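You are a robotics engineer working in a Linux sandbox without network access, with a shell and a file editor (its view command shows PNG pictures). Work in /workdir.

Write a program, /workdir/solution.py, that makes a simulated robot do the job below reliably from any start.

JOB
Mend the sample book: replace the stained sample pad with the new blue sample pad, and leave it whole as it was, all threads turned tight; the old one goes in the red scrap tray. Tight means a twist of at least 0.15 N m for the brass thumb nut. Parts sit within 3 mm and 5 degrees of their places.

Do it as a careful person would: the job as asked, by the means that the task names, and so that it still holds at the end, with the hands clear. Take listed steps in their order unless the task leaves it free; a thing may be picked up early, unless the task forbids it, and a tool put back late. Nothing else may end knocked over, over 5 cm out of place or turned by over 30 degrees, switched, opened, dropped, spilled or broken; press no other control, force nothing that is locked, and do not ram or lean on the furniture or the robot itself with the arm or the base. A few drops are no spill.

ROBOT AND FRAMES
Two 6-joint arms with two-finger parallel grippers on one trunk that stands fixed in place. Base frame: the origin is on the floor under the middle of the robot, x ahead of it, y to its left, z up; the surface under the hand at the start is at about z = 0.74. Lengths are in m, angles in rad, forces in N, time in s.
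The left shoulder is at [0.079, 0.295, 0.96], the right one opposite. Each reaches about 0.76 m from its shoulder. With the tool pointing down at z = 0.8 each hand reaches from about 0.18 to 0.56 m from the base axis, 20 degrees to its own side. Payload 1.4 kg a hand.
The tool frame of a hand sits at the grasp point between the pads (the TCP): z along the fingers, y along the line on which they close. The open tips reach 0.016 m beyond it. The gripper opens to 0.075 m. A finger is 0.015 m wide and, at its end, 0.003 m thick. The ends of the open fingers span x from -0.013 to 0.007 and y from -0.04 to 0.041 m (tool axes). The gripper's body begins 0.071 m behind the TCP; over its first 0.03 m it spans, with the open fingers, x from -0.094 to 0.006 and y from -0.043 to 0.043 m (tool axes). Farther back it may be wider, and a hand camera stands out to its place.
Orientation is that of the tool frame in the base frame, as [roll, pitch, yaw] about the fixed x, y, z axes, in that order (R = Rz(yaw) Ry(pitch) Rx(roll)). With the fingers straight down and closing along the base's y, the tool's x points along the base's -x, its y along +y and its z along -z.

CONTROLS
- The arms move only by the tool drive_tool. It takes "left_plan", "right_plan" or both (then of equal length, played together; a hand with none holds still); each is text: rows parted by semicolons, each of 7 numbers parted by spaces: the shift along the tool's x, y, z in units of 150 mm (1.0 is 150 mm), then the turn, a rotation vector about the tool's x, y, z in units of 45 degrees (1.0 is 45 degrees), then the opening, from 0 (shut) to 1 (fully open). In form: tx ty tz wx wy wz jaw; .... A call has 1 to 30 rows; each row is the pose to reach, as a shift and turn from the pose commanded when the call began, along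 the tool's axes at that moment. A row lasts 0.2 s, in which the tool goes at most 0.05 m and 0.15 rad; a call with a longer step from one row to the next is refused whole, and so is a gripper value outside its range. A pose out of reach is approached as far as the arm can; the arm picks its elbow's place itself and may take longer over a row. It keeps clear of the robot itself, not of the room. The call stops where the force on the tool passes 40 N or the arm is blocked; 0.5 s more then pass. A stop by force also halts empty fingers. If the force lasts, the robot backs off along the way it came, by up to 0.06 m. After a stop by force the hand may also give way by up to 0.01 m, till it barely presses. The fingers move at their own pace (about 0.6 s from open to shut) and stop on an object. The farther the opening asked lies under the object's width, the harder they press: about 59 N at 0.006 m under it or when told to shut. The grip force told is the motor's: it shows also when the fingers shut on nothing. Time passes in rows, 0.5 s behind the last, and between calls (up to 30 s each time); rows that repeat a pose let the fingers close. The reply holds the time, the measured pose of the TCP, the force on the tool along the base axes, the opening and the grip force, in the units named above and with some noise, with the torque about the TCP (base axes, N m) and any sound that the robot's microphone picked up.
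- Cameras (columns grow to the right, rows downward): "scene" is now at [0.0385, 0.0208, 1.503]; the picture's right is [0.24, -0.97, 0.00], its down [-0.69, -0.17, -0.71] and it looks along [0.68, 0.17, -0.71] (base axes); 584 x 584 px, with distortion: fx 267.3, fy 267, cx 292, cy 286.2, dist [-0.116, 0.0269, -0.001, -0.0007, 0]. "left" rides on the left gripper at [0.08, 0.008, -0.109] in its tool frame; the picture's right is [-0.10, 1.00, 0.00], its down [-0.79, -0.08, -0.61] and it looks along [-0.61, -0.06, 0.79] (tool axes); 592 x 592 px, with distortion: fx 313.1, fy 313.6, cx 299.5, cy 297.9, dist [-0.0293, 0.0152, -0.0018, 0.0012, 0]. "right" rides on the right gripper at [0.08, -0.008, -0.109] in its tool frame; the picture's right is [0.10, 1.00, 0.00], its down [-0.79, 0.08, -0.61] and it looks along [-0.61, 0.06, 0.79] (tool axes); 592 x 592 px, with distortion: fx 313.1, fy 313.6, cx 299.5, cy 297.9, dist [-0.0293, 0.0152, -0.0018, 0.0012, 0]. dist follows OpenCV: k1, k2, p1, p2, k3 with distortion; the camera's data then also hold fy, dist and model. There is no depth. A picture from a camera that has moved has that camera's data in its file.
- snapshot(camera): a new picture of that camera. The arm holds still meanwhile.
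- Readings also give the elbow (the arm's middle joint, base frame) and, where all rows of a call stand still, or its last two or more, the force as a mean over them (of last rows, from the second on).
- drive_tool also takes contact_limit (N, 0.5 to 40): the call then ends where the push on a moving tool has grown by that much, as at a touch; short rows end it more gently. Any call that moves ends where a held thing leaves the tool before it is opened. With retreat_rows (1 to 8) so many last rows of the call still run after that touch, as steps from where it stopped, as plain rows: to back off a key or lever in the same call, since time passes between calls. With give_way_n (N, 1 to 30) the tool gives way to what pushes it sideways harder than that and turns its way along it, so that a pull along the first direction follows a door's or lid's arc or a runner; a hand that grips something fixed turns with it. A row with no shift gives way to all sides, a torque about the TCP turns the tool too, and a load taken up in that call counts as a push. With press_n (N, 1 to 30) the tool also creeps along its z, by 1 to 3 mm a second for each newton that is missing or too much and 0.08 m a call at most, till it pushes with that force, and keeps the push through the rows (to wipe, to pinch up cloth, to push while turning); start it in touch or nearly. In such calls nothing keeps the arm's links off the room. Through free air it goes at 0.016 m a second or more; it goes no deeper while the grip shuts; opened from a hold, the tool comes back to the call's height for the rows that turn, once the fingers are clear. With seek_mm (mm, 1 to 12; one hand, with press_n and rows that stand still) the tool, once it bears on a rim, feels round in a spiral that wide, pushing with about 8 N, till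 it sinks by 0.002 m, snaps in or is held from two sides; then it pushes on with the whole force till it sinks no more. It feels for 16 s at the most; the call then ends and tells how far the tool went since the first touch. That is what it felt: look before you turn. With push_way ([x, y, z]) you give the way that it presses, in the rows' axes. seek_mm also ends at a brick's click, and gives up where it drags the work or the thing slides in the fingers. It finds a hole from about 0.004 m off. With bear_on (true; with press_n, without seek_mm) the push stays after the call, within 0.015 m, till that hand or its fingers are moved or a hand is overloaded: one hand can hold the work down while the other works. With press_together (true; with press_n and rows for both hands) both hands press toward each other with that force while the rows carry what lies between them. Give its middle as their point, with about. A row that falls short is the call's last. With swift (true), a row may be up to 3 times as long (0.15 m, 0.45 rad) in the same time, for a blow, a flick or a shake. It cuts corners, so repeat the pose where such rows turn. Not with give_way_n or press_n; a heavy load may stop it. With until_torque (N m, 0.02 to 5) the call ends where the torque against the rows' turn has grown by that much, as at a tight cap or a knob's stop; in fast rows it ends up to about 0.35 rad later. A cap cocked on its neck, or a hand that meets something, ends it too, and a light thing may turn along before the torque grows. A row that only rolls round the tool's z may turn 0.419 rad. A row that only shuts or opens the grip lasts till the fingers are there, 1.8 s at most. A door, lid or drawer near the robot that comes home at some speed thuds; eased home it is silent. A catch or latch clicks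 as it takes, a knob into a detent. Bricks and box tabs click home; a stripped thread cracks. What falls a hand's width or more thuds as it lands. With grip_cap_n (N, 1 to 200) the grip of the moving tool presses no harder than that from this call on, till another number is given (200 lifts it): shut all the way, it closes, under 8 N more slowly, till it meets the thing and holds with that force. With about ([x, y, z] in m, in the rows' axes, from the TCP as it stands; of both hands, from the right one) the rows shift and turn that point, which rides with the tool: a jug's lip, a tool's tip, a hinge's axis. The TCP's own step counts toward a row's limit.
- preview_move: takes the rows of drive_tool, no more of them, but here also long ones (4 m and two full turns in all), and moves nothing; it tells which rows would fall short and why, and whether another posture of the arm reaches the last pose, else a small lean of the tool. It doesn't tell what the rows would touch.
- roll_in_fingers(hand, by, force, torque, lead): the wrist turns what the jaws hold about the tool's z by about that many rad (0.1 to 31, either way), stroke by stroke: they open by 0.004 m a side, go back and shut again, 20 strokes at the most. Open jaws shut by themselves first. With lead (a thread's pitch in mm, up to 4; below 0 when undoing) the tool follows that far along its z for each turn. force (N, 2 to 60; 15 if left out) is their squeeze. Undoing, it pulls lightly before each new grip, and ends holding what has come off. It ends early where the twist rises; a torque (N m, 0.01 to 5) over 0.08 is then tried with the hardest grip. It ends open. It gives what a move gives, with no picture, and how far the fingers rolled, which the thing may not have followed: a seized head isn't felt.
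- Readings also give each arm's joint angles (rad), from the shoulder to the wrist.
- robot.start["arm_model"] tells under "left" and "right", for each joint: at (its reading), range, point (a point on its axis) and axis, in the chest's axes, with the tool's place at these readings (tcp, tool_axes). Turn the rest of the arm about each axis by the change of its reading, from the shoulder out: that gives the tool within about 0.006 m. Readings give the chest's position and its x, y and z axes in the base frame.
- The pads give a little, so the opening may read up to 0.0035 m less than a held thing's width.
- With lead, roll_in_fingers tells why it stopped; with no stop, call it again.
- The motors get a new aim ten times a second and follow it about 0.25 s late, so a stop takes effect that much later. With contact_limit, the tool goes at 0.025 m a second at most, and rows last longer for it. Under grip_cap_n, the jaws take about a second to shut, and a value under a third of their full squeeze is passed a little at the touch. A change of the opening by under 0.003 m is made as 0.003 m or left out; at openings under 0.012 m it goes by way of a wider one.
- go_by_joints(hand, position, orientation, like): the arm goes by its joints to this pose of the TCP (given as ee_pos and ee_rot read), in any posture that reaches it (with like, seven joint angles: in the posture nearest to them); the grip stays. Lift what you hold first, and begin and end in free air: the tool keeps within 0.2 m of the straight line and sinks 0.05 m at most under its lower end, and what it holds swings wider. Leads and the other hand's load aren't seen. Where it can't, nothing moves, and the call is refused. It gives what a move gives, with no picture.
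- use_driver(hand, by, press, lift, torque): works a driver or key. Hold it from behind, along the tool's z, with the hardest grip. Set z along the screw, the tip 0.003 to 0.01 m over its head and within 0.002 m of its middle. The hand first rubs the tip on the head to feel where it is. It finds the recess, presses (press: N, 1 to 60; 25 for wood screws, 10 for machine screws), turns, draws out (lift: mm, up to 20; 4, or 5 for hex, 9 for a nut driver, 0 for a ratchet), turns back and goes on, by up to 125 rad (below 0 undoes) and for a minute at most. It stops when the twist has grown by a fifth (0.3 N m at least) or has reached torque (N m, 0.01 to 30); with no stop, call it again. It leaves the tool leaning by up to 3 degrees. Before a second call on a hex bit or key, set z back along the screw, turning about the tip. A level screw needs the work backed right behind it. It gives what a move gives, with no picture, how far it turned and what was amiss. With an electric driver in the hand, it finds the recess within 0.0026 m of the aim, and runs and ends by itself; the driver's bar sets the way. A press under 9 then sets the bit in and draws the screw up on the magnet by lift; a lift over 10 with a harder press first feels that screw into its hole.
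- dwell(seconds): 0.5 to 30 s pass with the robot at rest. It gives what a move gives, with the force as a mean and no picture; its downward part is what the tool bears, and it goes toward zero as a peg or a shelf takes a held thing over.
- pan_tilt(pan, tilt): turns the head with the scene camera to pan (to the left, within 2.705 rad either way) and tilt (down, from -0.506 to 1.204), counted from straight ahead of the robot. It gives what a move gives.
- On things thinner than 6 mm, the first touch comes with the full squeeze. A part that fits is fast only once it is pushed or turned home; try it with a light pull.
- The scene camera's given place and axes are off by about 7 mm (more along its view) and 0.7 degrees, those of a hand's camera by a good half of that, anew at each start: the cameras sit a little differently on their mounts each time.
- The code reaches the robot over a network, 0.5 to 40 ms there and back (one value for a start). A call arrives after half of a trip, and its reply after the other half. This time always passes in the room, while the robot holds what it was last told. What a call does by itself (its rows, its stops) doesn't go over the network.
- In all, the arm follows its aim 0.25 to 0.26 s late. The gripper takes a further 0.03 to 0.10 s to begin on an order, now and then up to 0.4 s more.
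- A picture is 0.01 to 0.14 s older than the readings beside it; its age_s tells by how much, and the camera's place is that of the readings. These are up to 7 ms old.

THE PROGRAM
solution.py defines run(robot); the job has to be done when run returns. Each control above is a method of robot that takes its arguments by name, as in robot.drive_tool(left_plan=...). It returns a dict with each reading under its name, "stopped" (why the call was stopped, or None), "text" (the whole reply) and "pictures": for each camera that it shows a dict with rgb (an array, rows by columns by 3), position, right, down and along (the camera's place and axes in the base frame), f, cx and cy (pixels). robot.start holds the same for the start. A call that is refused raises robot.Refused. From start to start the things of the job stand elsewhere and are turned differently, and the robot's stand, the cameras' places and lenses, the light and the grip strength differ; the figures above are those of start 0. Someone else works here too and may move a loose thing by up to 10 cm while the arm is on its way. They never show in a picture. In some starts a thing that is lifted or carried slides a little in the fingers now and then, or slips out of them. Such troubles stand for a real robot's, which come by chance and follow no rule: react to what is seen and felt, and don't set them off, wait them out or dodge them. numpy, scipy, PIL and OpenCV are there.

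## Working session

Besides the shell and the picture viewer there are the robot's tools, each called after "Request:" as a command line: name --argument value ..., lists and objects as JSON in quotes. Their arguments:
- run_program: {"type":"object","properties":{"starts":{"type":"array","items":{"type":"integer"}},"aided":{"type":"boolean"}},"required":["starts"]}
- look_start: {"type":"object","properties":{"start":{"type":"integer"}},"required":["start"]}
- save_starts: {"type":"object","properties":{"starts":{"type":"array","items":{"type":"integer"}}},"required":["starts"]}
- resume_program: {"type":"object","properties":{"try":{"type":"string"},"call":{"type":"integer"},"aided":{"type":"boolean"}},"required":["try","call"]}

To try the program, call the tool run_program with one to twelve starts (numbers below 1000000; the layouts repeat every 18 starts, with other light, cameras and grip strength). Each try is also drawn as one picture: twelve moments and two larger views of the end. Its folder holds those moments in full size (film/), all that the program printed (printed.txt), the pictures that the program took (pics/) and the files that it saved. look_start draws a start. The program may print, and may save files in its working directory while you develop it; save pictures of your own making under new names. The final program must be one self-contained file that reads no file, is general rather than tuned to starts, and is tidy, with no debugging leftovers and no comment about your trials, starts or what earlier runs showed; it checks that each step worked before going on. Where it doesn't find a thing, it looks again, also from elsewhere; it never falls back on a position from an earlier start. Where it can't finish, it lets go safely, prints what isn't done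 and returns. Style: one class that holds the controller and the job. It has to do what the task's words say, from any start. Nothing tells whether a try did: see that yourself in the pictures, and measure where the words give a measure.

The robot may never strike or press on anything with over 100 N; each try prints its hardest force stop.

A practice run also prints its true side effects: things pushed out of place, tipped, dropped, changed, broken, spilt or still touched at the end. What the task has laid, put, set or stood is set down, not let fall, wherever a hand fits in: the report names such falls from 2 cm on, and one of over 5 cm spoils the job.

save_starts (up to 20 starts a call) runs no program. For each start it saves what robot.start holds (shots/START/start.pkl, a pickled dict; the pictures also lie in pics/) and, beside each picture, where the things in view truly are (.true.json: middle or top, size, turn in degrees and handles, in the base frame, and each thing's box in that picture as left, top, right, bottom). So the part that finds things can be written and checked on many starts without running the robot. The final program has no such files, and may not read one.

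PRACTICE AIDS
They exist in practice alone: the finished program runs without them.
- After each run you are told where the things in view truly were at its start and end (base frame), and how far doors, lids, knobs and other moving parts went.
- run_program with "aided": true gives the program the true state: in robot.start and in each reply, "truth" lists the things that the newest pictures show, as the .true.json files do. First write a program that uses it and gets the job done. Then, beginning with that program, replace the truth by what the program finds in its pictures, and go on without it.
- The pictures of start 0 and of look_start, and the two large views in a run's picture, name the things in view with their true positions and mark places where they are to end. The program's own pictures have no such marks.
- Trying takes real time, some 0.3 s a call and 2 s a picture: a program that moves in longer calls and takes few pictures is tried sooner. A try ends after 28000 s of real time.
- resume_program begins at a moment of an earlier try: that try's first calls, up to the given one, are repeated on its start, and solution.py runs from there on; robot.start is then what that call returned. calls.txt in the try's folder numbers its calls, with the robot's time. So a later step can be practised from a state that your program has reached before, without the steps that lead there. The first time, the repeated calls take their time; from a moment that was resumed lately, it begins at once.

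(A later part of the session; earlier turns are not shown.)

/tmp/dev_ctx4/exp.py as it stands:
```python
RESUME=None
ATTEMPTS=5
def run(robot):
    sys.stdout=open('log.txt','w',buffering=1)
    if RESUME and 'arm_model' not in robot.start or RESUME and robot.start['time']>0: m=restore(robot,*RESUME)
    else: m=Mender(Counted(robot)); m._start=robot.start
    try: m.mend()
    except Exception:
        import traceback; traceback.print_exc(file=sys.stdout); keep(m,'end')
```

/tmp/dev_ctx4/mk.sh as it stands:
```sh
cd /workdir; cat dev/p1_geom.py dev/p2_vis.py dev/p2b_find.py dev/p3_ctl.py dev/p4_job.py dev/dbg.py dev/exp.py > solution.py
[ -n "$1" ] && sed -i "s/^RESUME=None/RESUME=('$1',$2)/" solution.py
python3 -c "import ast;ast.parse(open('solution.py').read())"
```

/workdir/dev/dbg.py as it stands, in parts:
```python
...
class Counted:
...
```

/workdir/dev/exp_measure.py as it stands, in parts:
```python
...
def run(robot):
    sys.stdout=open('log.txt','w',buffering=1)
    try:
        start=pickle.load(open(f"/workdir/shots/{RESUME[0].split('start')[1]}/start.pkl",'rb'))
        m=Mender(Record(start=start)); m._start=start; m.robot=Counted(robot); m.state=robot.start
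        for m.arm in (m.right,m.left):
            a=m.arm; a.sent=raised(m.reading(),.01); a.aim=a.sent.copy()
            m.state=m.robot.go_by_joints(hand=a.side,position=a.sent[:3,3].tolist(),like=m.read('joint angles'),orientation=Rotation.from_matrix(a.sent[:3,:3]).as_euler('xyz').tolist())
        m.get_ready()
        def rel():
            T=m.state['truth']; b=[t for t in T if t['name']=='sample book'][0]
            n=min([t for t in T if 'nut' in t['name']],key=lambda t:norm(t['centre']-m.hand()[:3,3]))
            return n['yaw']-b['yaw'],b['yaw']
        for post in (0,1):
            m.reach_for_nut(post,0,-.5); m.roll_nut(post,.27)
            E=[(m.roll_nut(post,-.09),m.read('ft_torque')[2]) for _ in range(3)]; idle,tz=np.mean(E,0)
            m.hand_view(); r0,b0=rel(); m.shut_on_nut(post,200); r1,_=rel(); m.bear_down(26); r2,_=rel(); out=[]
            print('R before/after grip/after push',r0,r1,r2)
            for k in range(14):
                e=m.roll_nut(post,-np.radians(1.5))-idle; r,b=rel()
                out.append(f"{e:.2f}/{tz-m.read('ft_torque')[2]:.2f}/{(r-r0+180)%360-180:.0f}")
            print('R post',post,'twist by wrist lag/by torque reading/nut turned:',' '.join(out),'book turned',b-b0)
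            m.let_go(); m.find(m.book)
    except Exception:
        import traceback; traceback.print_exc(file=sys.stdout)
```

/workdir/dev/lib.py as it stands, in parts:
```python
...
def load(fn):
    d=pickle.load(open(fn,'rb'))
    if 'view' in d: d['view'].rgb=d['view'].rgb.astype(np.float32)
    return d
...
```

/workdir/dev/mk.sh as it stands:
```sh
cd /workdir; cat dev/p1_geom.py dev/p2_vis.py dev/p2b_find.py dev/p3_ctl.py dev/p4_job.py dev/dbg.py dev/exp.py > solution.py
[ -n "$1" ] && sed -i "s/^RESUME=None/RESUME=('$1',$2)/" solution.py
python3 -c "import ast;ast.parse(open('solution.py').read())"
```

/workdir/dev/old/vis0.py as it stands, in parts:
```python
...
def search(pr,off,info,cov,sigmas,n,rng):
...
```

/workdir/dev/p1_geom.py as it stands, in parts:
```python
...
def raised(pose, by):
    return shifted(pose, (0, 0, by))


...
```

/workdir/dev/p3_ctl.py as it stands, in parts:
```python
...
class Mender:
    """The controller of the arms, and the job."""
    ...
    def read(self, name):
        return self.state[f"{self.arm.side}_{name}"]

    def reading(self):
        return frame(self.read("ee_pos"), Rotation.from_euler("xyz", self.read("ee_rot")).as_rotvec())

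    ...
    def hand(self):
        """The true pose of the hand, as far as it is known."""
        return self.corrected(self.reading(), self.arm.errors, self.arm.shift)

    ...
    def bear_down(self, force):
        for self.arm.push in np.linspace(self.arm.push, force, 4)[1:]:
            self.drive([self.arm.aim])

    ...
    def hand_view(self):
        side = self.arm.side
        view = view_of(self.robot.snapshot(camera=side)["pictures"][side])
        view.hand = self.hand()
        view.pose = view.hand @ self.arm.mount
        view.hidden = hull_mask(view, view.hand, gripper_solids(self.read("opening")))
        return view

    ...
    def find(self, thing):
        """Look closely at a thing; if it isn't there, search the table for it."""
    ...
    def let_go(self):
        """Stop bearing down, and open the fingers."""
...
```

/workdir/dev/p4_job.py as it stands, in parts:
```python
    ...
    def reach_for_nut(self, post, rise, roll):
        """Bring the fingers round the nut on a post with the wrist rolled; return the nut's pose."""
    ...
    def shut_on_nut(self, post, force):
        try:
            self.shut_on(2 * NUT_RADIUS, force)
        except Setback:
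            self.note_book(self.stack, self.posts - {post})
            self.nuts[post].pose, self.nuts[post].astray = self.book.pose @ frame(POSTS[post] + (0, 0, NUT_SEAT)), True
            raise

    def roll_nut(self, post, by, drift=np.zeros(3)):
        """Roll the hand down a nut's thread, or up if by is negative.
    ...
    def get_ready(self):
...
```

```bash
cd /workdir; cat dev/dbg.py | head -150; grep -n -i "wrench\|twist" runs/037_start212/log.txt | head -40
```

```text
# ======== development only
import sys, pickle
np.set_printoptions(precision=4, suppress=True, linewidth=200)
_fit = fit_edges; _n=[0]
def draw_fit(view,pose,shape,guess=None,S=2):
    im=cv2.resize(view.rgb,None,fx=S,fy=S,interpolation=cv2.INTER_CUBIC).clip(0,255).astype(np.uint8)
    for P,good,bad in ((guess,(255,255,0),(255,255,0)),(pose,(0,255,0),(255,0,255))):
        e=edge_profiles(view,P,shape,3) if P is not None else None
        if e is None: continue
        w=(e.peaks*(np.abs(e.offsets)<=.5)).max(1)
        for uv,k in zip(e.pixels,w):
            cv2.polylines(im,[((((uv[1:-1] if P is pose else uv[[3,3]])+.5)*S-.5)*16).astype(np.int32)],False,good if k>.08 else bad,1,cv2.LINE_AA,4)
    return im
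def fit_edges(view,guess,shape,doubt):
    f=_fit(view,guess,shape,doubt); _n[0]+=1
    name=shape.__qualname__.split('_')[0]
    d=twist(inv(guess)@f.pose)
    pickle.dump(dict(view=Record(**{**vars(view),'rgb':None,'hidden':None if view.hidden is None else cv2.imencode('.png',view.hidden)[1]}),guess=guess,doubt=doubt,name=name,fn=shape.__qualname__.split('.')[0],args=dict(zip(shape.__code__.co_freevars,[c.cell_contents for c in shape.__closure__ or ()])) if name!='finger' else None,pose=f.pose),open(f'fit{_n[0]:03d}.pkl','wb'))
    print(f'    fit{_n[0]:03d} {name} share {f.share:.2f} n {f.count:.0f} at',(f.pose[:3,3]*1e3).round(1),f'{np.degrees(yaw_of(f.pose)):.1f} moved',(d[:3]*1e3).round(1),np.degrees(d[3:]).round(1))
    return f
def truth(m,names=None):
    T=sorted([t for t in m.state.get('truth',[]) if 'centre' in t and t['name'][:5] not in('green',) and t['name'][:6]!='red sa'],key=lambda t:norm(t['centre']-m.hand()[:3,3]+[0,0,.012]))[:1]
    T+=[t for t in m.state.get('truth',[]) if t['name']=='sample book']
    return ' | '.join(f"{t['name'][:5]} {[round(c*1e3) for c in t['centre']]} {t['yaw']:.0f} {t['tilt']}" for t in T)
def true_pose(m,name,k=0):
    t=[t for t in m.state['truth'] if t['name']==name][k]
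    return upright(t['centre'][:2]+[t['foot_top_z'][0]],np.radians(t['yaw']))
def show(m,tag,names=('sample book','brass thumb nut')):
    h=m.hand(); l=m.state
    print(tag,f"t{l['time']:.0f}",(h[:3,3]*1e3).round(1),'e',((h-m.arm.aim)[:3,3]*1e3).round(1),f'{np.degrees(wrap(heading_of(h)-heading_of(m.arm.aim))):.1f}','Fz',m.read('contact_force')[2],'Tz',m.read('ft_torque')[2],'o',m.read('opening'),m.read('grip_force'),l['stopped'] or '',{k:v for k,v in l.items() if 'sound' in k or 'hear' in k} or '',truth(m,names))
class Counted:
    def __init__(s,robot): s.r=robot; s.n=0; s.start=robot.start; s.Refused=robot.Refused
    def __getattr__(s,k):
        def f(**kw):
            out=getattr(s.r,k)(**kw); s.n+=1
            snd=[l for l in out['text'].split('\n') if l.strip() and not l.startswith(('time','left_','right_','chest','head pan','left joints','right joints','stops so far','stopped in','hardest press')) and k not in('snapshot','preview_move')]
            if out.get('stopped') or snd: print('   !!',s.n,k,out.get('stopped'),snd)
            return out
        return f
SIMPLE=('table_end','load','free','inland','home','bench','screwed','tight','scrapped','left','right')
def checkpoint(m,name):
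    m.move(m.arm.aim); ix=lambda t:[o is t for o in m.things+[m.green]].index(True)
    pickle.dump(dict(start=m._start,simple={k:getattr(m,k) for k in SIMPLE},poses=[t.pose for t in m.things],astray=[t.astray for t in m.things],stack=[ix(t) for t in m.stack],posts=m.posts,side=m.arm.side,n=m.robot.n),open(f'ck_{m.robot.n}.pkl','wb')); print('CHECKPOINT',name,m.robot.n,f"t{m.state['time']:.0f}")
def restore(robot,run,n):
    d=pickle.load(open(f'/workdir/runs/{run}/ck_{n}.pkl','rb'))
    m=Mender(Record(start=d['start'])); m._start=d['start']; vars(m).update(d['simple']); m.arm=getattr(m,d['side'])
    m.note_book([(m.things+[m.green])[i] for i in d['stack']],d['posts'])
    for t,p in zip(m.things,d['poses']): t.pose=p
    for t,a in zip(m.things,d.get('astray',())): t.astray=a
    m.robot=Counted(robot); m.robot.n=n; m.state=robot.start
    return m
_stage=['']
def _wrap(name,ck):
    f=getattr(Mender,name)
    def g(m,*a,**k):
        tag=name+' '+' '.join(str(getattr(x,'name',x)) for x in a if isinstance(x,(int,Record)))
        if ck: _stage[0]=tag
        if (ck or name=='retrieve') and not m.held: checkpoint(m,tag)
        else: print(' >',tag,m.robot.n)
        return f(m,*a,**k)
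    setattr(Mender,name,g)
for _k in 'unscrew take_off scrap put_on start_nut screw_down tighten return_book'.split(): _wrap(_k,True)
for _k in 'free_hand retrieve find survey slide_book pick set_down rake drag_clear calibrate_joints lift_off'.split(): _wrap(_k,False)
_hv=Mender.hand_view; _pic=[0]
def hand_view(m):
    v=_hv(m); _pic[0]+=1; v.pic=_pic[0]; return v
Mender.hand_view=hand_view
_sj=Mender.set_jaws
def set_jaws(m,o,*a):
    _sj(m,o,*a); show(m,'   shut' if o==0 else '   open')
Mender.set_jaws=set_jaws
def keep(m,name,**more):
    v=m.hand_view(); pickle.dump(dict(view=Record(**{**vars(v),'rgb':v.rgb.astype(np.uint8)}),truth=m.state.get('truth'),read=m.reading(),**more),open(f'v_{name}.pkl','wb'))
    cv2.imwrite(f'v_{name}.png',v.rgb[...,::-1].astype(np.uint8)); return v
_drive=Mender.drive; _lag=open('lag.txt','w',buffering=1)
def drive(m,path,**o):
    ok=_drive(m,path,**o); l=m.state
    print(*np.r_[m.robot.n,joints_for(m.arm,m.arm.sent)[0],joints_for(m.arm,m.reading())[0],m.read('contact_force'),m.read('ft_torque'),m.read('joint angles')].round(5),file=_lag); return ok
Mender.drive=drive
_kv=[0]
def keep_views(m,thing,views):
    _kv[0]+=1; key={'first nut':'brass','second nut':'brass','cover':'front'}.get(thing.name,thing.name[:4])
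    T=[t for t in m.state.get('truth',[]) if t['name'].startswith(key) and 'centre' in t]
    print('      solid%d truth'%_kv[0],[([round(c*1e3) for c in t['centre']],t['yaw'],t['tilt']) for t in T])
    pickle.dump(dict(views=[Record(**{**vars(v),'rgb':None,'hidden':cv2.imencode('.png',v.hidden)[1]}) for v in [m.without_twins(v,thing) for v in views]],name=thing.name,size=thing.size,patches=[tuple(p) for p in thing.patches],pose=thing.pose,inland=m.inland,truth=T),open(f'solid{_kv[0]}.pkl','wb'))
DROPS=0; _rng=np.random.default_rng(); _left={}
_carry=Mender.carry
def carry(m,goal):
    """practice: let the load fall somewhere on the way"""
    key=(m.held.name,_stage[0]); _left.setdefault(key,DROPS)
    if _left[key]<=0: return _carry(m,goal)
    real=m.drive
    def fake(path,**o):
        del m.drive
        h=np.array([(p@m.load)[2,3]-TABLE for p in path]); step=norm(np.diff([p[:3,3] for p in [m.arm.aim]+path],axis=0),axis=1)
        w=(h>0.028)*step
        if w.sum()<0.02: return real(path,**o)
        _left[key]-=1; k=_rng.choice(len(path),p=w/w.sum()); thing=m.held; load=m.load; k0=max(0,k-3)
        if k0: real(path[:k0])
        m.held=None; m.arm.jaw=min(OPEN,2*thing.size[1]+.012)
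        real(path[k0:k+2]); print('DROP',thing.name,((m.hand()@load)[:3,3]*1e3).round(),'book',(apply(inv(m.book.pose),(m.hand()@load)[:3,3])*1e3).round())
        m.arm.jaw=0; real([m.arm.aim]); m.held=thing; m.check_load(); raise Setback('practice drop was caught again')
    m.drive=fake
    return _carry(m,goal)
Mender.carry=carry
43:   wrench -0.1 0.127 idle 0.031 t145 [374.4 119.8 808.8] e [-1.1 -1.2 -3.1] -1.2 Fz 12.7 Tz -0.19 o 0.0236 57.8   brass [374, 122, 799] -106 0 | sampl [378, 174, 770] -112 0
44:   wrench -0.3 0.097 idle 0.031 t146 [375.2 119.9 808.5] e [-0.3 -1.  -3.4] -0.9 Fz 15.2 Tz -0.11 o 0.0236 57.7   brass [374, 122, 799] -98 0 | sampl [378, 174, 770] -112 0
45:   wrench -0.5 0.055 idle 0.031 t147 [375.4 120.3 808.6] e [-0.1 -0.6 -3.3] -0.7 Fz 15.1 Tz -0.12 o 0.0236 57.9   brass [374, 122, 799] -83 0 | sampl [378, 174, 770] -112 0
46:   wrench -0.8 0.018 idle 0.031 t148 [375.8 121.  808.5] e [ 0.3  0.  -3.5] -0.4 Fz 15.6 Tz -0.09 o 0.0236 57.9   brass [374, 122, 799] -68 0 | sampl [378, 174, 770] -112 0
47:   wrench -1.0 0.078 idle 0.031 t149 [376.3 122.1 808.4] e [ 0.8  1.2 -3.6] -0.7 Fz 15.6 Tz -0.16 o 0.0236 57.6   brass [374, 122, 799] -53 0 | sampl [378, 174, 770] -112 0
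48:   wrench -1.3 0.057 idle 0.031 t150 [376.3 122.3 808.5] e [ 0.8  1.4 -3.5] -0.5 Fz 15.2 Tz -0.09 o 0.0236 57.7   brass [374, 122, 799] -38 0 | sampl [378, 174, 770] -112 0
49:   wrench -1.6 0.036 idle 0.031 t151 [376.  123.1 808.3] e [ 0.5  2.2 -3.7] -0.3 Fz 14.1 Tz -0.13 o 0.0234 58.0   brass [374, 122, 799] -23 0 | sampl [378, 174, 770] -112 0
117:   wrench -0.1 0.177 idle 0.065 t418 [407.9 212.2 808.4] e [ 0.3 -0.8 -2.4] -1.7 Fz 16.2 Tz -0.21 o 0.0232 58.0   brass [409, 213, 799] -104 0 | sampl [377, 171, 770] -109 0
119:   wrench -0.3 0.106 idle 0.065 t419 [407.9 212.9 808.3] e [ 0.4  0.  -2.6] -1.1 Fz 15.2 Tz -0.17 o 0.0232 58.4   brass [409, 213, 799] -95 0 | sampl [377, 171, 770] -109 0
120:   wrench -0.4 0.091 idle 0.065 t420 [408.  213.  808.5] e [ 0.5  0.  -2.4] -1.1 Fz 14.8 Tz -0.13 o 0.0232 57.8   brass [409, 213, 799] -88 0 | sampl [377, 171, 770] -109 0
121:   wrench -0.7 0.072 idle 0.065 t421 [408.5 213.5 808.3] e [ 1.   0.6 -2.6] -0.8 Fz 15.4 Tz -0.08 o 0.0232 58.1   brass [409, 213, 799] -72 0 | sampl [377, 171, 770] -109 0
122:   wrench -0.9 0.066 idle 0.065 t422 [408.3 213.8 808.5] e [ 0.8  0.9 -2.4] -0.8 Fz 15.2 Tz -0.1 o 0.0232 57.7   brass [409, 213, 799] -58 0 | sampl [377, 171, 770] -109 0
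123:   wrench -1.2 -0.013 idle 0.065 t423 [408.5 214.2 808.5] e [ 0.9  1.3 -2.5] -0.4 Fz 16.2 Tz -0.11 o 0.0232 58.1   brass [409, 213, 799] -42 0 | sampl [377, 171, 770] -109 0
124:   wrench -1.4 0.067 idle 0.065 t424 [408.4 214.3 808.3] e [ 0.9  1.3 -2.7] -0.9 Fz 16.2 Tz -0.19 o 0.0232 57.9   brass [409, 213, 799] -27 0 | sampl [377, 171, 770] -109 0
125:   wrench -1.7 -0.044 idle 0.065 t424 [408.1 213.3 808.2] e [ 0.6  0.4 -2.9] -0.4 Fz 14.6 Tz -0.14 o 0.0232 57.9   brass [409, 213, 799] -11 0 | sampl [377, 171, 770] -109 0
547:   wrench 33.1 0.098 idle -0.015 t1589 [377.9 127.4 814.5] e [ 0.8  2.4 -2. ] 0.8 Fz 16.3 Tz 0.04 o 0.0232 58.0   brass [378, 126, 799] -64 0 | sampl [377, 178, 770] -107 0
548:   wrench 33.4 0.086 idle -0.015 t1590 [378.7 126.4 814.8] e [ 1.6  1.4 -1.6] 0.7 Fz 16.2 Tz 0.08 o 0.0232 57.7   brass [378, 126, 799] -79 0 | sampl [377, 178, 770] -107 0
549:   wrench 33.6 0.081 idle -0.015 t1591 [378.9 125.8 814.9] e [ 1.8  0.8 -1.6] 0.5 Fz 14.0 Tz 0.1 o 0.0232 58.2   brass [377, 126, 799] -94 0 | sampl [377, 178, 770] -107 0
550:   wrench 33.9 0.106 idle -0.015 t1592 [380.2 126.6 814.8] e [ 3.1  1.5 -1.6] 1.0 Fz 16.8 Tz 0.12 o 0.0232 57.9   brass [378, 126, 799] -109 0 | sampl [377, 178, 770] -107 0
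551:   wrench 34.0 0.100 idle -0.015 t1593 [379.2 125.1 814.6] e [ 2.2  0.1 -1.8] 0.7 Fz 16.5 Tz 0.14 o 0.0232 58.2   brass [377, 126, 799] -117 0 | sampl [377, 178, 770] -107 0
552:   wrench 34.3 0.107 idle -0.015 t1594 [379.3 124.4 814.9] e [ 2.2 -0.7 -1.5] 0.8 Fz 17.1 Tz 0.14 o 0.0232 57.9   brass [378, 126, 799] -132 0 | sampl [377, 178, 770] -107 0
553:   wrench 34.4 0.157 idle -0.015 t1595 [378.7 123.6 815. ] e [ 1.6 -1.4 -1.4] 0.9 Fz 17.3 Tz 0.1 o 0.0232 58.3   brass [377, 126, 799] -139 0 | sampl [377, 178, 770] -107 0
555:   wrench 34.6 0.094 idle -0.015 t1596 [378.6 123.8 814.9] e [ 1.5 -1.2 -1.5] 0.7 Fz 18.0 Tz 0.12 o 0.0232 58.5   brass [378, 126, 799] -147 0 | sampl [377, 178, 770] -107 0
556:   wrench 34.8 0.131 idle -0.015 t1596 [377.9 122.4 814.9] e [ 0.8 -2.6 -1.4] 0.7 Fz 18.4 Tz 0.08 o 0.0232 58.4   brass [377, 126, 799] -162 0 | sampl [377, 178, 770] -107 0
557:   wrench 35.0 0.133 idle -0.015 t1597 [377.9 123.  814.9] e [ 0.8 -2.1 -1.4] 0.9 Fz 16.9 Tz 0.14 o 0.0232 58.2   brass [378, 126, 799] -169 0 | sampl [377, 178, 770] -107 0
558:   wrench 35.1 0.072 idle -0.015 t1598 [378.2 123.3 815.2] e [ 1.1 -1.7 -1.1] 0.6 Fz 16.4 Tz 0.15 o 0.0232 58.2   brass [377, 126, 799] -177 0 | sampl [377, 178, 770] -107 0
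559:   wrench 35.3 0.106 idle -0.015 t1599 [376.5 122.2 814.9] e [-0.6 -2.8 -1.4] 0.6 Fz 18.9 Tz 0.09 o 0.023 57.7   brass [377, 126, 799] 168 0 | sampl [377, 179, 770] -107 0
560:   wrench 35.5 0.078 idle -0.015 t1600 [375.7 122.  815.1] e [-1.4 -3.  -1.1] 0.3 Fz 17.6 Tz 0.11 o 0.023 58.4   brass [377, 126, 799] 160 0 | sampl [377, 179, 770] -107 0
561:   wrench 35.7 0.016 idle -0.015 t1601 [375.  122.2 815.2] e [-2.1 -2.8 -1. ] 0.1 Fz 17.6 Tz 0.09 o 0.023 58.0   brass [377, 126, 799] 145 0 | sampl [377, 179, 770] -107 0
566:   wrench 35.8 0.026 idle 0.009 t1622 [380.7 129.1 813.2] e [ 0.7  2.2 -2.4] 0.6 Fz 15.9 Tz 0.07 o 0.023 58.0   brass [377, 126, 799] 139 0 | sampl [377, 179, 770] -107 0
567:   wrench 36.1 0.032 idle 0.009 t1623 [382.  128.4 813. ] e [ 1.9  1.5 -2.6] 0.7 Fz 16.1 Tz 0.07 o 0.023 57.8   brass [377, 126, 799] 124 0 | sampl [377, 179, 770] -107 0
568:   wrench 36.4 0.053 idle 0.009 t1624 [381.9 126.  813.4] e [ 1.9 -0.9 -2.1] 0.6 Fz 15.1 Tz 0.07 o 0.023 57.6   brass [377, 126, 799] 109 0 | sampl [377, 179, 770] -107 0
569:   wrench 36.6 0.055 idle 0.009 t1625 [382.  124.2 813.2] e [ 1.9 -2.7 -2.3] 0.6 Fz 16.2 Tz 0.1 o 0.023 58.1   brass [377, 126, 799] 94 0 | sampl [377, 179, 770] -107 0
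570:   wrench 36.9 0.082 idle 0.009 t1626 [382.  123.4 813.8] e [ 1.9 -3.5 -1.7] 0.7 Fz 16.6 Tz 0.09 o 0.023 58.1   brass [377, 126, 799] 79 0 | sampl [377, 179, 770] -107 0
571:   wrench 37.2 0.121 idle 0.009 t1627 [381.5 122.4 813.6] e [ 1.4 -4.5 -1.8] 1.0 Fz 17.0 Tz 0.09 o 0.023 57.5   brass [377, 126, 799] 64 0 | sampl [377, 179, 770] -107 0
572:   wrench 37.3 0.109 idle 0.009 t1628 [380.8 121.6 813.5] e [ 0.7 -5.3 -2. ] 0.8 Fz 17.8 Tz 0.12 o 0.023 57.5   brass [377, 127, 799] 57 0 | sampl [377, 179, 770] -107 0
573:   wrench 37.4 0.138 idle 0.009 t1628 [380.5 121.5 813.6] e [ 0.4 -5.4 -1.8] 1.0 Fz 17.7 Tz 0.11 o 0.023 57.5   brass [377, 127, 799] 49 0 | sampl [377, 179, 770] -107 0
574:   wrench 37.5 0.185 idle 0.009 t1629 [380.  121.4 813.5] e [-0.  -5.6 -1.9] 1.3 Fz 16.9 Tz 0.17 o 0.023 57.9   brass [377, 127, 799] 42 0 | sampl [377, 179, 770] -107 0
576:   wrench 37.7 0.207 idle 0.009 t1630 [379.  121.3 813.3] e [-1.1 -5.6 -2.1] 1.4 Fz 17.2 Tz 0.22 o 0.023 58.2   brass [377, 127, 799] 34 0 | sampl [377, 179, 770] -107 0
578:   wrench 37.8 0.193 idle 0.009 t1631 [378.  120.5 813.3] e [-2.1 -6.4 -2.1] 1.1 Fz 16.1 Tz 0.27 o 0.023 58.2   brass [377, 127, 799] 27 0 | sampl [377, 179, 770] -107 0
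```

```bash
cd /workdir; for r in 037_start212 037_start213 037_start214; do echo $r; awk '/CHECKPOINT tighten/{p=1} p' runs/$r/log.txt | grep -E "CHECKPOINT|wrench" | python3 -c "
import sys,re
line=''
for l in sys.stdin:
    if 'CHECK' in l:
        print(line); line=l.split()[1]+l.split()[2]+': '; idle=None
    else:
        m=re.search(r'wrench (\S+) (\S+) idle (\S+).*Tz (\S+).*brass \[.*?\] (\S+) .*sampl \[.*?\] (\S+)',l)
        if m:
            if m[3]!=idle: idle=m[3]; line+=f' [idle {idle}] '
            line+=f'{float(m[2]):.2f}/{m[4]}/{(int(m[5])-int(m[6]))%360} '
print(line)
"; done; cat dev/exp_std.py
```

```text
037_start212

tighten1:  [idle -0.015] 0.10/0.04/43 0.09/0.08/28 0.08/0.1/13 0.11/0.12/358 0.10/0.14/350 0.11/0.14/335 0.16/0.1/328 0.09/0.12/320 0.13/0.08/305 0.13/0.14/298 0.07/0.15/290 0.11/0.09/275 0.08/0.11/267 0.02/0.09/252  [idle 0.009] 0.03/0.07/246 0.03/0.07/231 0.05/0.07/216 0.06/0.1/201 0.08/0.09/186 0.12/0.09/171 0.11/0.12/164 0.14/0.11/156 0.18/0.17/149 0.21/0.22/141 0.19/0.27/134 0.29/0.25/127 0.32/0.3/120 0.35/0.35/113 
tighten0:  [idle -0.002] 0.07/0.06/55 0.04/0.09/41 0.11/0.08/26 0.07/0.09/18 0.07/0.15/4 0.04/0.08/349 0.03/0.16/334 0.13/0.1/319 0.09/0.1/311 0.09/0.12/297 0.04/0.14/281 0.01/0.08/266  [idle -0.011] 0.04/0.11/260 0.00/0.14/245 0.10/0.08/231 0.08/0.1/216 0.04/0.12/201 0.11/0.08/186 0.05/0.15/178 0.07/0.16/163 0.11/0.2/149 0.18/0.29/142 0.22/0.32/134 0.27/0.14/127 0.26/0.3/122  [idle -0.004] 0.31/0.38/117 0.38/0.32/111 
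tighten1:  [idle -0.020] 0.29/0.38/108 0.36/0.41/102 
tighten0:  [idle -0.002] 0.24/0.3/111 0.26/0.38/109 
return_book1253: 
037_start213

tighten1:  [idle 0.106] 0.07/0.12/45 0.02/0.11/29 0.02/0.14/14 0.06/0.1/359 0.06/0.1/344 0.05/0.06/329 0.05/0.07/314 0.06/0.05/299 0.02/0.02/283 0.07/0.0/269 0.04/0.04/253 0.01/0.12/247 0.04/0.1/232 0.03/0.02/217 0.06/0.08/202 0.04/0.12/187 0.10/0.08/172 0.12/0.04/157 0.10/0.05/150 0.19/0.11/143 0.16/0.16/135 0.20/0.19/128 0.32/0.34/121 
tighten0:  [idle 0.101] 0.02/0.14/90 0.06/0.17/75 0.03/0.12/60 0.04/0.09/45 0.08/0.09/30 0.03/0.09/15 0.06/0.07/0 0.05/0.04/345 0.09/0.07/330 0.04/0.06/315 0.02/0.0/299  [idle 0.089] 0.00/0.15/293 0.03/0.15/278 0.02/0.15/263 0.04/0.06/248 0.06/0.07/234 0.06/0.09/218 0.11/0.07/204 0.10/0.09/196 0.18/0.17/182 0.24/0.23/175 0.27/0.24/168 0.35/0.38/161 
tighten1:  [idle 0.080] 0.28/0.26/117 0.36/0.32/110 
tighten0:  [idle 0.085] 0.34/0.34/157 
return_book1105: 
037_start214

tighten1:  [idle 0.077] -0.02/-0.01/44 0.04/0.12/30 -0.03/0.14/14 0.03/0.08/359 0.04/0.08/344 0.01/0.09/329 0.04/0.07/315 0.02/0.13/300 0.01/0.12/285 -0.00/0.15/269 0.05/0.15/254  [idle 0.038] 0.07/0.09/247 0.07/0.08/232 0.10/0.13/217 0.05/-0.04/202 0.06/0.11/187 0.08/0.1/172 0.10/0.2/157 0.11/0.22/150 0.15/0.12/142 0.14/0.16/135 0.22/0.2/128 0.31/0.34/121 0.31/0.23/114 0.37/0.42/108 
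tighten0:  [idle 0.056] -0.00/-0.02/90 0.03/0.11/76 -0.00/0.12/60 0.05/0.12/46 0.07/0.09/31 -0.00/0.07/15 0.04/0.11/0 0.05/0.09/345 0.08/0.14/330 -0.00/0.09/315 0.03/0.16/299  [idle 0.067] 0.02/0.04/292 -0.01/0.09/277 0.00/0.09/262 0.02/0.09/247 0.06/0.07/232 0.03/0.12/218 0.06/0.17/204 0.12/0.24/189 0.13/0.23/182 0.20/0.24/175 0.26/0.3/168 0.32/0.36/161 0.37/0.34/159 
tighten1:  [idle 0.039] 0.31/0.45/104 0.42/0.37/99 
tighten0:  [idle 0.042] 0.39/0.51/155 
return_book1116: 
RESUME=None
DROPS=0
def run(robot):
    sys.stdout=open('log.txt','w',buffering=1)
    if RESUME and 'arm_model' not in robot.start or RESUME and robot.start['time']>0: m=restore(robot,*RESUME)
    else: m=Mender(Counted(robot)); m._start=robot.start
    try: m.mend()
    except Exception:
        import traceback; traceback.print_exc(file=sys.stdout); keep(m,'end')
```

```bash
cd /workdir; cat > dev/exp_curve.py <<'E'
RESUME=None
DROPS=0
def run(robot):
    sys.stdout=open('log.txt','w',buffering=1)
    try:
        if robot.start['time']>0:
            start=pickle.load(open(f"/workdir/shots/{RESUME[0].split('start')[1]}/start.pkl",'rb'))
            m=Mender(Record(start=start)); m._start=start; m.robot=Counted(robot); m.state=robot.start
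            for m.arm in (m.right,m.left):
                a=m.arm; a.sent=raised(m.reading(),.01); a.aim=a.sent.copy()
                m.state=m.robot.go_by_joints(hand=a.side,position=a.sent[:3,3].tolist(),like=m.read('joint angles'),orientation=Rotation.from_matrix(a.sent[:3,:3]).as_euler('xyz').tolist())
        else:
            m=Mender(Counted(robot)); m._start=robot.start
        m.get_ready()
        def rel():
            T=m.state['truth']; b=[t for t in T if t['name']=='sample book'][0]
            n=min([t for t in T if 'nut' in t['name']],key=lambda t:norm(t['centre']-m.hand()[:3,3]))
            return n['yaw']-b['yaw'],b['yaw']
        def step(post,deg):
            e=m.roll_nut(post,np.radians(deg))*np.sign(deg); f=np.array(m.read('contact_force'))
            return e,m.read('ft_torque')[2],norm(f[:2])
        for post in (0,1):
            m.reach_for_nut(post,0,-.6); m.roll_nut(post,-.1)
            print('R post',post,'idle in ',[np.round(step(post,4),2).tolist() for _ in range(4)])
            print('R post',post,'idle out',[np.round(step(post,-4),2).tolist() for _ in range(4)])
            m.hand_view(); r0,b0=rel(); m.shut_on_nut(post,200); m.bear_down(22)
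            print('R  at',r0%360,'after grip',rel()[0]%360,'opening',m.read('opening'))
            def sweep(tag,deg,n,stop=None):
                out=[]
                for k in range(n):
                    e,tz,f=step(post,deg); r,b=rel(); d=(r-r0+180)%360-180
                    out.append(f"{d:.0f}:{e:.2f}/{tz:.2f}/{f:.0f}")
                    if stop is not None and d<=stop: break
                print('R ',tag,' '.join(out),'| book',b-b0)
            sweep('tighten',1.5,8,-2); sweep('loosen',-2,5); sweep('loosen',-5,16); sweep('tighten',5,20,0)
            m.roll_nut(post,-.02); m.let_go(); m.find(m.book)
    except Exception:
        import traceback; traceback.print_exc(file=sys.stdout)
E
cp dev/exp_curve.py dev/exp.py; sh dev/mk.sh 041_start301 1188; cp dev/exp_std.py dev/exp.py
```

```text
(no output)
```

Request:
resume_program --try "041_start301" --call 1188 --aided true

```text
start 301: the program ran to its end; ended at 1953 s after 227 calls; force stops 0; side effects: none; picture: runs/045_start301/film.png
truly, at the start (base frame, m): sample book middle [0.522, 0.099, 0.77], turned -124.0 degrees; red sample pad middle [0.522, 0.099, 0.754], turned -124.0 degrees; green sample pad middle [0.522, 0.099, 0.766], turned -124.0 degrees; blue sample pad middle [0.645, 0.417, 0.758], turned -173.0 degrees; front cover middle [0.522, 0.099, 0.788], turned -124.0 degrees; brass thumb nut middle [0.563, 0.132, 0.799], turned -124.0 degrees; brass thumb nut middle [0.507, 0.049, 0.799], turned -124.0 degrees; stained sample pad middle [0.522, 0.099, 0.778], turned -124.0 degrees; scrap tray top [0.609, -0.151, 0.744], turned -65.0 degrees; red scrap tray middle [0.609, -0.151, 0.755], turned -65.0 degrees; spare pad board middle [0.59, 0.375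, 0.746], turned -96.0 degrees
truly, at the end (base frame, m): sample book middle [0.365, 0.163, 0.77], turned -114.0 degrees; red sample pad middle [0.365, 0.163, 0.754], turned -114.0 degrees; green sample pad middle [0.365, 0.163, 0.766], turned -114.0 degrees; blue sample pad middle [0.366, 0.163, 0.778], turned -114.0 degrees; front cover middle [0.366, 0.163, 0.788], turned -114.0 degrees; brass thumb nut middle [0.401, 0.202, 0.799], turned 43.0 degrees; brass thumb nut middle [0.36, 0.11, 0.799], turned -14.0 degrees; stained sample pad middle [0.594, -0.126, 0.75], turned -20.0 degrees; scrap tray top [0.609, -0.151, 0.744], turned -65.0 degrees; spare pad board middle [0.59, 0.375, 0.746], turned -96.0 degrees; red scrap tray middle [0.609, -0.151, 0.755], turned -65.0 degrees
```

Request:
run_program --starts '[301]' --aided true

```text
start 301: the program ran to its end; ended at 244 s after 214 calls; force stops 0; side effects: none; picture: runs/046_start301/film.png
truly, at the start (base frame, m): sample book middle [0.522, 0.099, 0.77], turned -124.0 degrees; red sample pad middle [0.522, 0.099, 0.754], turned -124.0 degrees; green sample pad middle [0.522, 0.099, 0.766], turned -124.0 degrees; blue sample pad middle [0.645, 0.417, 0.758], turned -173.0 degrees; front cover middle [0.522, 0.099, 0.788], turned -124.0 degrees; brass thumb nut middle [0.563, 0.132, 0.799], turned -124.0 degrees; brass thumb nut middle [0.507, 0.049, 0.799], turned -124.0 degrees; stained sample pad middle [0.522, 0.099, 0.778], turned -124.0 degrees; scrap tray top [0.609, -0.151, 0.744], turned -65.0 degrees; red scrap tray middle [0.609, -0.151, 0.755], turned -65.0 degrees; spare pad board middle [0.59, 0.375, 0.746], turned -96.0 degrees
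truly, at the end (base frame, m): sample book middle [0.364, 0.162, 0.77], turned -115.0 degrees; red sample pad middle [0.364, 0.162, 0.754], turned -115.0 degrees; green sample pad middle [0.364, 0.162, 0.766], turned -115.0 degrees; blue sample pad middle [0.645, 0.417, 0.758], turned -173.0 degrees; front cover middle [0.364, 0.162, 0.788], turned -115.0 degrees; brass thumb nut middle [0.399, 0.201, 0.799], turned -117.0 degrees; brass thumb nut middle [0.357, 0.11, 0.799], turned -117.0 degrees; stained sample pad middle [0.364, 0.162, 0.778], turned -115.0 degrees; scrap tray top [0.609, -0.151, 0.744], turned -65.0 degrees; spare pad board middle [0.59, 0.375, 0.746], turned -96.0 degrees; red scrap tray middle [0.609, -0.151, 0.755], turned -65.0 degrees
```

```bash
cd /workdir; cp dev/old/final_v2.py solution.py; for r in runs/045* runs/046*; do echo $r; grep "^R\|Error\|Traceback" $r/log.txt; done
```

```text
runs/045_start301
R post 0 idle in  [[0.03, 0.04, 0.54], [0.03, 0.11, 7.5], [0.09, 0.09, 5.87], [0.04, 0.07, 8.32]]
R post 0 idle out [[0.03, -0.04, 4.37], [-0.02, -0.02, 1.26], [-0.03, -0.09, 6.59], [-0.07, -0.04, 5.12]]
R  at 159.0 after grip 159.0 opening 0.0238
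R  tighten 0:0.16/0.10/1 0:0.25/0.15/1 0:0.23/0.20/6 0:0.23/0.17/2 0:0.19/0.12/2 0:0.13/-0.03/6 0:0.09/0.02/2 0:0.07/0.00/2 | book 0.0
R  loosen 1:-0.06/-0.11/4 3:-0.13/-0.05/7 4:-0.15/-0.11/2 6:-0.18/-0.15/2 8:-0.19/-0.12/4 | book 0.0
R  loosen 13:-0.17/-0.15/0 18:-0.17/-0.11/3 23:-0.20/-0.15/2 28:-0.19/-0.12/1 34:-0.18/-0.14/4 38:-0.21/-0.13/4 43:-0.20/-0.10/3 49:-0.18/-0.11/3 54:-0.17/-0.13/1 58:-0.23/-0.13/2 64:-0.17/-0.12/3 69:-0.15/-0.13/3 74:-0.15/-0.12/2 79:-0.14/-0.10/1 84:-0.14/-0.16/5 89:-0.18/-0.14/2 | book 0.0
R  tighten 86:0.11/0.15/4 82:0.22/0.15/1 77:0.19/0.08/3 71:0.16/0.17/4 67:0.15/0.14/4 62:0.21/0.16/3 57:0.19/0.14/1 52:0.19/0.20/7 47:0.17/0.18/4 42:0.22/0.18/0 37:0.22/0.17/1 32:0.20/0.11/1 27:0.20/0.07/3 22:0.23/0.05/5 17:0.24/0.13/1 12:0.23/0.18/3 7:0.27/0.18/6 3:0.23/0.24/2 -2:0.24/0.20/2 | book -1.0
R post 1 idle in  [[0.0, -0.01, 9.72], [0.04, 0.05, 7.58], [0.01, -0.01, 4.64], [0.01, 0.06, 2.19]]
R post 1 idle out [[-0.07, -0.06, 4.53], [-0.02, -0.08, 0.22], [-0.04, -0.05, 4.25], [-0.06, -0.06, 2.72]]
R  at 103.0 after grip 103.0 opening 0.0234
R  tighten 0:0.21/0.06/2 -1:0.35/0.28/1 -2:0.41/0.28/1 | book 0.0
R  loosen -2:0.11/0.10/1 -2:-0.10/0.00/3 -2:-0.11/-0.08/2 -2:-0.18/-0.09/3 -1:-0.26/-0.22/2 | book 0.0
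R  loosen 2:-0.36/-0.31/3 7:-0.32/-0.37/5 12:-0.31/-0.24/3 18:-0.24/-0.18/3 23:-0.23/-0.13/2 28:-0.13/-0.15/3 34:-0.12/-0.12/4 38:-0.15/-0.06/0 44:-0.07/-0.11/1 49:-0.09/-0.12/2 54:-0.14/-0.09/3 59:-0.08/-0.07/1 64:-0.10/-0.08/2 69:-0.11/-0.09/6 74:-0.07/-0.12/0 79:-0.14/-0.03/3 | book 0.0
R  tighten 76:0.08/0.02/3 71:0.09/0.07/2 66:0.11/0.06/3 61:0.05/0.13/6 57:0.14/0.09/4 51:0.09/0.09/3 46:0.07/0.11/3 41:0.10/0.09/1 37:0.12/0.06/2 32:0.14/0.14/6 27:0.17/0.14/3 22:0.19/0.22/1 18:0.21/0.25/1 12:0.17/0.18/4 7:0.13/0.13/1 2:0.12/0.14/5 -3:0.16/0.10/0 | book 0.0
runs/046_start301
R post 0 idle in  [[-0.01, 0.06, 3.76], [0.05, 0.04, 1.17], [0.06, 0.03, 2.82], [0.05, 0.04, 0.89]]
R post 0 idle out [[-0.0, -0.06, 6.02], [-0.03, -0.09, 10.02], [-0.03, -0.07, 0.61], [-0.08, 0.0, 4.25]]
R  at 0.0 after grip 0.0 opening 0.0234
R  tighten 0:0.17/0.07/1 -1:0.27/0.20/2 -2:0.29/0.13/1 | book 0.0
R  loosen -2:0.01/-0.08/1 -2:-0.01/-0.06/3 -2:-0.13/-0.05/1 -2:-0.17/-0.14/1 -2:-0.24/-0.26/3 | book 0.0
R  loosen 3:-0.21/-0.18/3 8:-0.23/-0.11/1 14:-0.12/0.02/2 19:-0.13/-0.10/8 24:-0.11/-0.08/3 29:-0.09/-0.09/2 34:-0.07/-0.14/4 39:-0.10/-0.06/1 44:-0.15/-0.08/1 49:-0.10/-0.07/2 54:-0.10/-0.06/5 59:-0.13/-0.04/1 64:-0.12/-0.11/5 69:-0.10/-0.09/1 74:-0.10/-0.05/3 79:-0.09/-0.09/4 | book 0.0
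R  tighten 75:0.11/0.08/2 71:0.14/0.11/2 65:0.07/0.06/3 61:0.10/0.08/1 55:0.05/0.11/2 51:0.09/0.10/2 46:0.09/0.08/1 41:0.10/0.09/2 36:0.09/0.09/1 31:0.09/0.06/1 26:0.14/0.12/3 21:0.12/0.12/1 16:0.15/0.16/1 11:0.16/0.19/7 7:0.21/0.13/2 2:0.25/0.27/4 -3:0.26/0.21/2 | book 0.0
R post 1 idle in  [[0.05, 0.04, 2.92], [0.06, 0.09, 9.72], [0.03, 0.07, 2.05], [0.01, -0.07, 1.7]]
R post 1 idle out [[-0.02, -0.03, 5.52], [-0.04, -0.08, 8.85], [-0.05, -0.06, 0.54], [-0.04, -0.07, 8.58]]
R  at 0.0 after grip 0.0 opening 0.0234
R  tighten 0:0.14/0.04/1 0:0.20/0.07/1 0:0.04/0.03/1 0:0.15/0.03/2 0:0.17/0.14/6 0:0.21/0.13/2 0:0.28/0.17/2 -1:0.31/0.15/4 | book -1.0
R  loosen -1:0.01/-0.15/5 -1:-0.21/-0.28/2 1:-0.19/-0.24/5 2:-0.26/-0.16/2 5:-0.15/-0.14/2 | book -1.0
R  loosen 10:-0.15/-0.14/3 15:-0.16/-0.11/2 20:-0.11/-0.10/2 25:-0.11/-0.11/1 30:-0.08/-0.08/3 35:-0.08/-0.07/1 40:-0.11/-0.07/1 45:-0.10/-0.11/2 50:-0.12/-0.08/3 55:-0.08/-0.12/4 60:-0.08/-0.05/3 65:-0.07/-0.09/2 70:-0.09/-0.14/3 75:-0.08/-0.08/3 80:-0.06/-0.08/2 86:-0.06/-0.14/5 | book -1.0
R  tighten 82:0.07/0.11/5 77:0.09/0.07/3 72:0.11/0.13/2 67:0.12/0.09/2 62:0.09/0.02/2 58:0.20/0.01/6 53:0.15/0.11/4 48:0.16/0.08/1 43:0.18/0.09/1 38:0.14/0.11/2 33:0.14/0.08/2 28:0.16/0.08/3 23:0.18/0.06/1 18:0.17/0.12/2 13:0.14/0.12/6 8:0.17/0.13/3 3:0.16/0.07/2 -2:0.19/0.12/1 | book -1.0
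```

```bash
cd /workdir; md5sum solution.py; sed -n 1040,1190p runs/041_start301/calls.txt | cut -c1-170 | head -160
```

```text
6d3d7937a6795e715f740c95dd182d4d  solution.py
1040 1564.3 s drive_tool
1041 1565.0 s drive_tool
1042 1565.7 s drive_tool
1043 1566.6 s drive_tool
1044 1568.0 s drive_tool
1045 1568.7 s drive_tool
1046 1569.5 s drive_tool
1047 1570.2 s drive_tool
1048 1570.9 s drive_tool
1049 1572.0 s drive_tool
1050 1572.9 s drive_tool
1051 1573.9 s drive_tool
1052 1574.8 s drive_tool
1053 1575.9 s drive_tool
1054 1576.8 s drive_tool
1055 1577.8 s drive_tool
1056 1578.7 s drive_tool
1057 1579.4 s drive_tool
1058 1579.4 s snapshot
1059 1580.2 s drive_tool
1060 1580.2 s snapshot
1061 1581.1 s drive_tool
1062 1581.8 s drive_tool
1063 1582.6 s drive_tool
1064 1583.3 s drive_tool
1065 1584.0 s drive_tool
1066 1585.0 s drive_tool
1067 1589.7 s drive_tool
1068 1590.4 s drive_tool
1069 1591.2 s drive_tool
1070 1591.9 s drive_tool
1071 1592.6 s drive_tool
1072 1593.3 s drive_tool
1073 1594.1 s drive_tool
1074 1594.1 s snapshot
1075 1594.9 s drive_tool
1076 1595.6 s drive_tool
1077 1596.3 s drive_tool
1078 1597.0 s drive_tool
1079 1597.8 s drive_tool
1080 1598.5 s drive_tool
1081 1598.5 s snapshot
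1082 1599.5 s drive_tool
1083 1600.4 s drive_tool
1084 1601.4 s drive_tool
1085 1602.1 s drive_tool
1086 1603.5 s drive_tool
1087 1604.3 s drive_tool
1088 1605.0 s drive_tool
1089 1605.7 s drive_tool
1090 1606.5 s drive_tool
1091 1606.5 s snapshot
1092 1607.2 s drive_tool
1093 1607.3 s snapshot
1094 1608.1 s drive_tool
1095 1608.1 s snapshot
1096 1608.9 s drive_tool
1097 1609.6 s drive_tool
1098 1610.3 s drive_tool
1099 1611.1 s drive_tool
1100 1612.0 s drive_tool
1101 1614.5 s drive_tool
1102 1614.6 s snapshot
1103 1616.2 s drive_tool
1104 1616.9 s drive_tool
1105 1616.9 s snapshot
1106 1617.9 s drive_tool
1107 1618.6 s drive_tool
1108 1619.3 s drive_tool
1109 1620.1 s drive_tool
1110 1621.0 s drive_tool
1111 1621.7 s drive_tool
1112 1622.4 s drive_tool
1113 1623.3 s drive_tool
1114 1624.0 s drive_tool
1115 1624.0 s snapshot
1116 1624.8 s drive_tool
1117 1625.5 s drive_tool
1118 1626.3 s drive_tool
1119 1627.0 s drive_tool
1120 1627.9 s drive_tool
1121 1630.5 s drive_tool
1122 1630.5 s snapshot
1123 1632.1 s drive_tool
1124 1632.8 s drive_tool
1125 1633.6 s drive_tool
1126 1634.3 s drive_tool
1127 1635.0 s drive_tool
1128 1635.0 s snapshot
1129 1636.0 s drive_tool
1130 1636.8 s drive_tool
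1131 1637.5 s drive_tool
1132 1638.2 s drive_tool
1133 1639.1 s drive_tool
1134 1639.9 s drive_tool
1135 1640.6 s drive_tool
1136 1641.3 s drive_tool
1137 1642.0 s drive_tool
1138 1642.1 s snapshot
1139 1642.8 s drive_tool
1140 1642.9 s snapshot
1141 1643.6 s drive_tool
1142 1644.4 s drive_tool
1143 1645.1 s drive_tool
1144 1645.8 s drive_tool
1145 1646.8 s drive_tool
1146 1649.7 s drive_tool
1147 1650.7 s drive_tool
1148 1650.7 s snapshot
1149 1655.0 s drive_tool
1150 1655.0 s snapshot
1151 1656.6 s drive_tool
1152 1657.3 s drive_tool
1153 1657.3 s snapshot
1154 1659.2 s drive_tool
1155 1664.2 s drive_tool
1156 1665.1 s drive_tool
1157 1665.8 s drive_tool
1158 1666.6 s drive_tool
1159 1667.3 s drive_tool
1160 1668.0 s drive_tool
1161 1668.7 s drive_tool
1162 1669.5 s drive_tool
1163 1670.4 s drive_tool
1164 1672.1 s drive_tool
1165 1676.7 s drive_tool
1166 1676.7 s snapshot
1167 1681.9 s drive_tool
1168 1681.9 s snapshot
1169 1683.5 s drive_tool
1170 1684.2 s drive_tool
1171 1684.9 s drive_tool
1172 1685.7 s drive_tool
1173 1685.7 s snapshot
1174 1686.5 s drive_tool
1175 1687.2 s drive_tool
1176 1687.2 s snapshot
1177 1689.1 s drive_tool
1178 1690.0 s drive_tool
1179 1690.8 s drive_tool
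1180 1691.5 s drive_tool
1181 1692.2 s drive_tool
1182 1692.9 s drive_tool
1183 1693.8 s drive_tool
1184 1694.7 s drive_tool
1185 1696.4 s drive_tool
1186 1701.0 s drive_tool
1187 1701.0 s snapshot
1188 1706.3 s drive_tool
```

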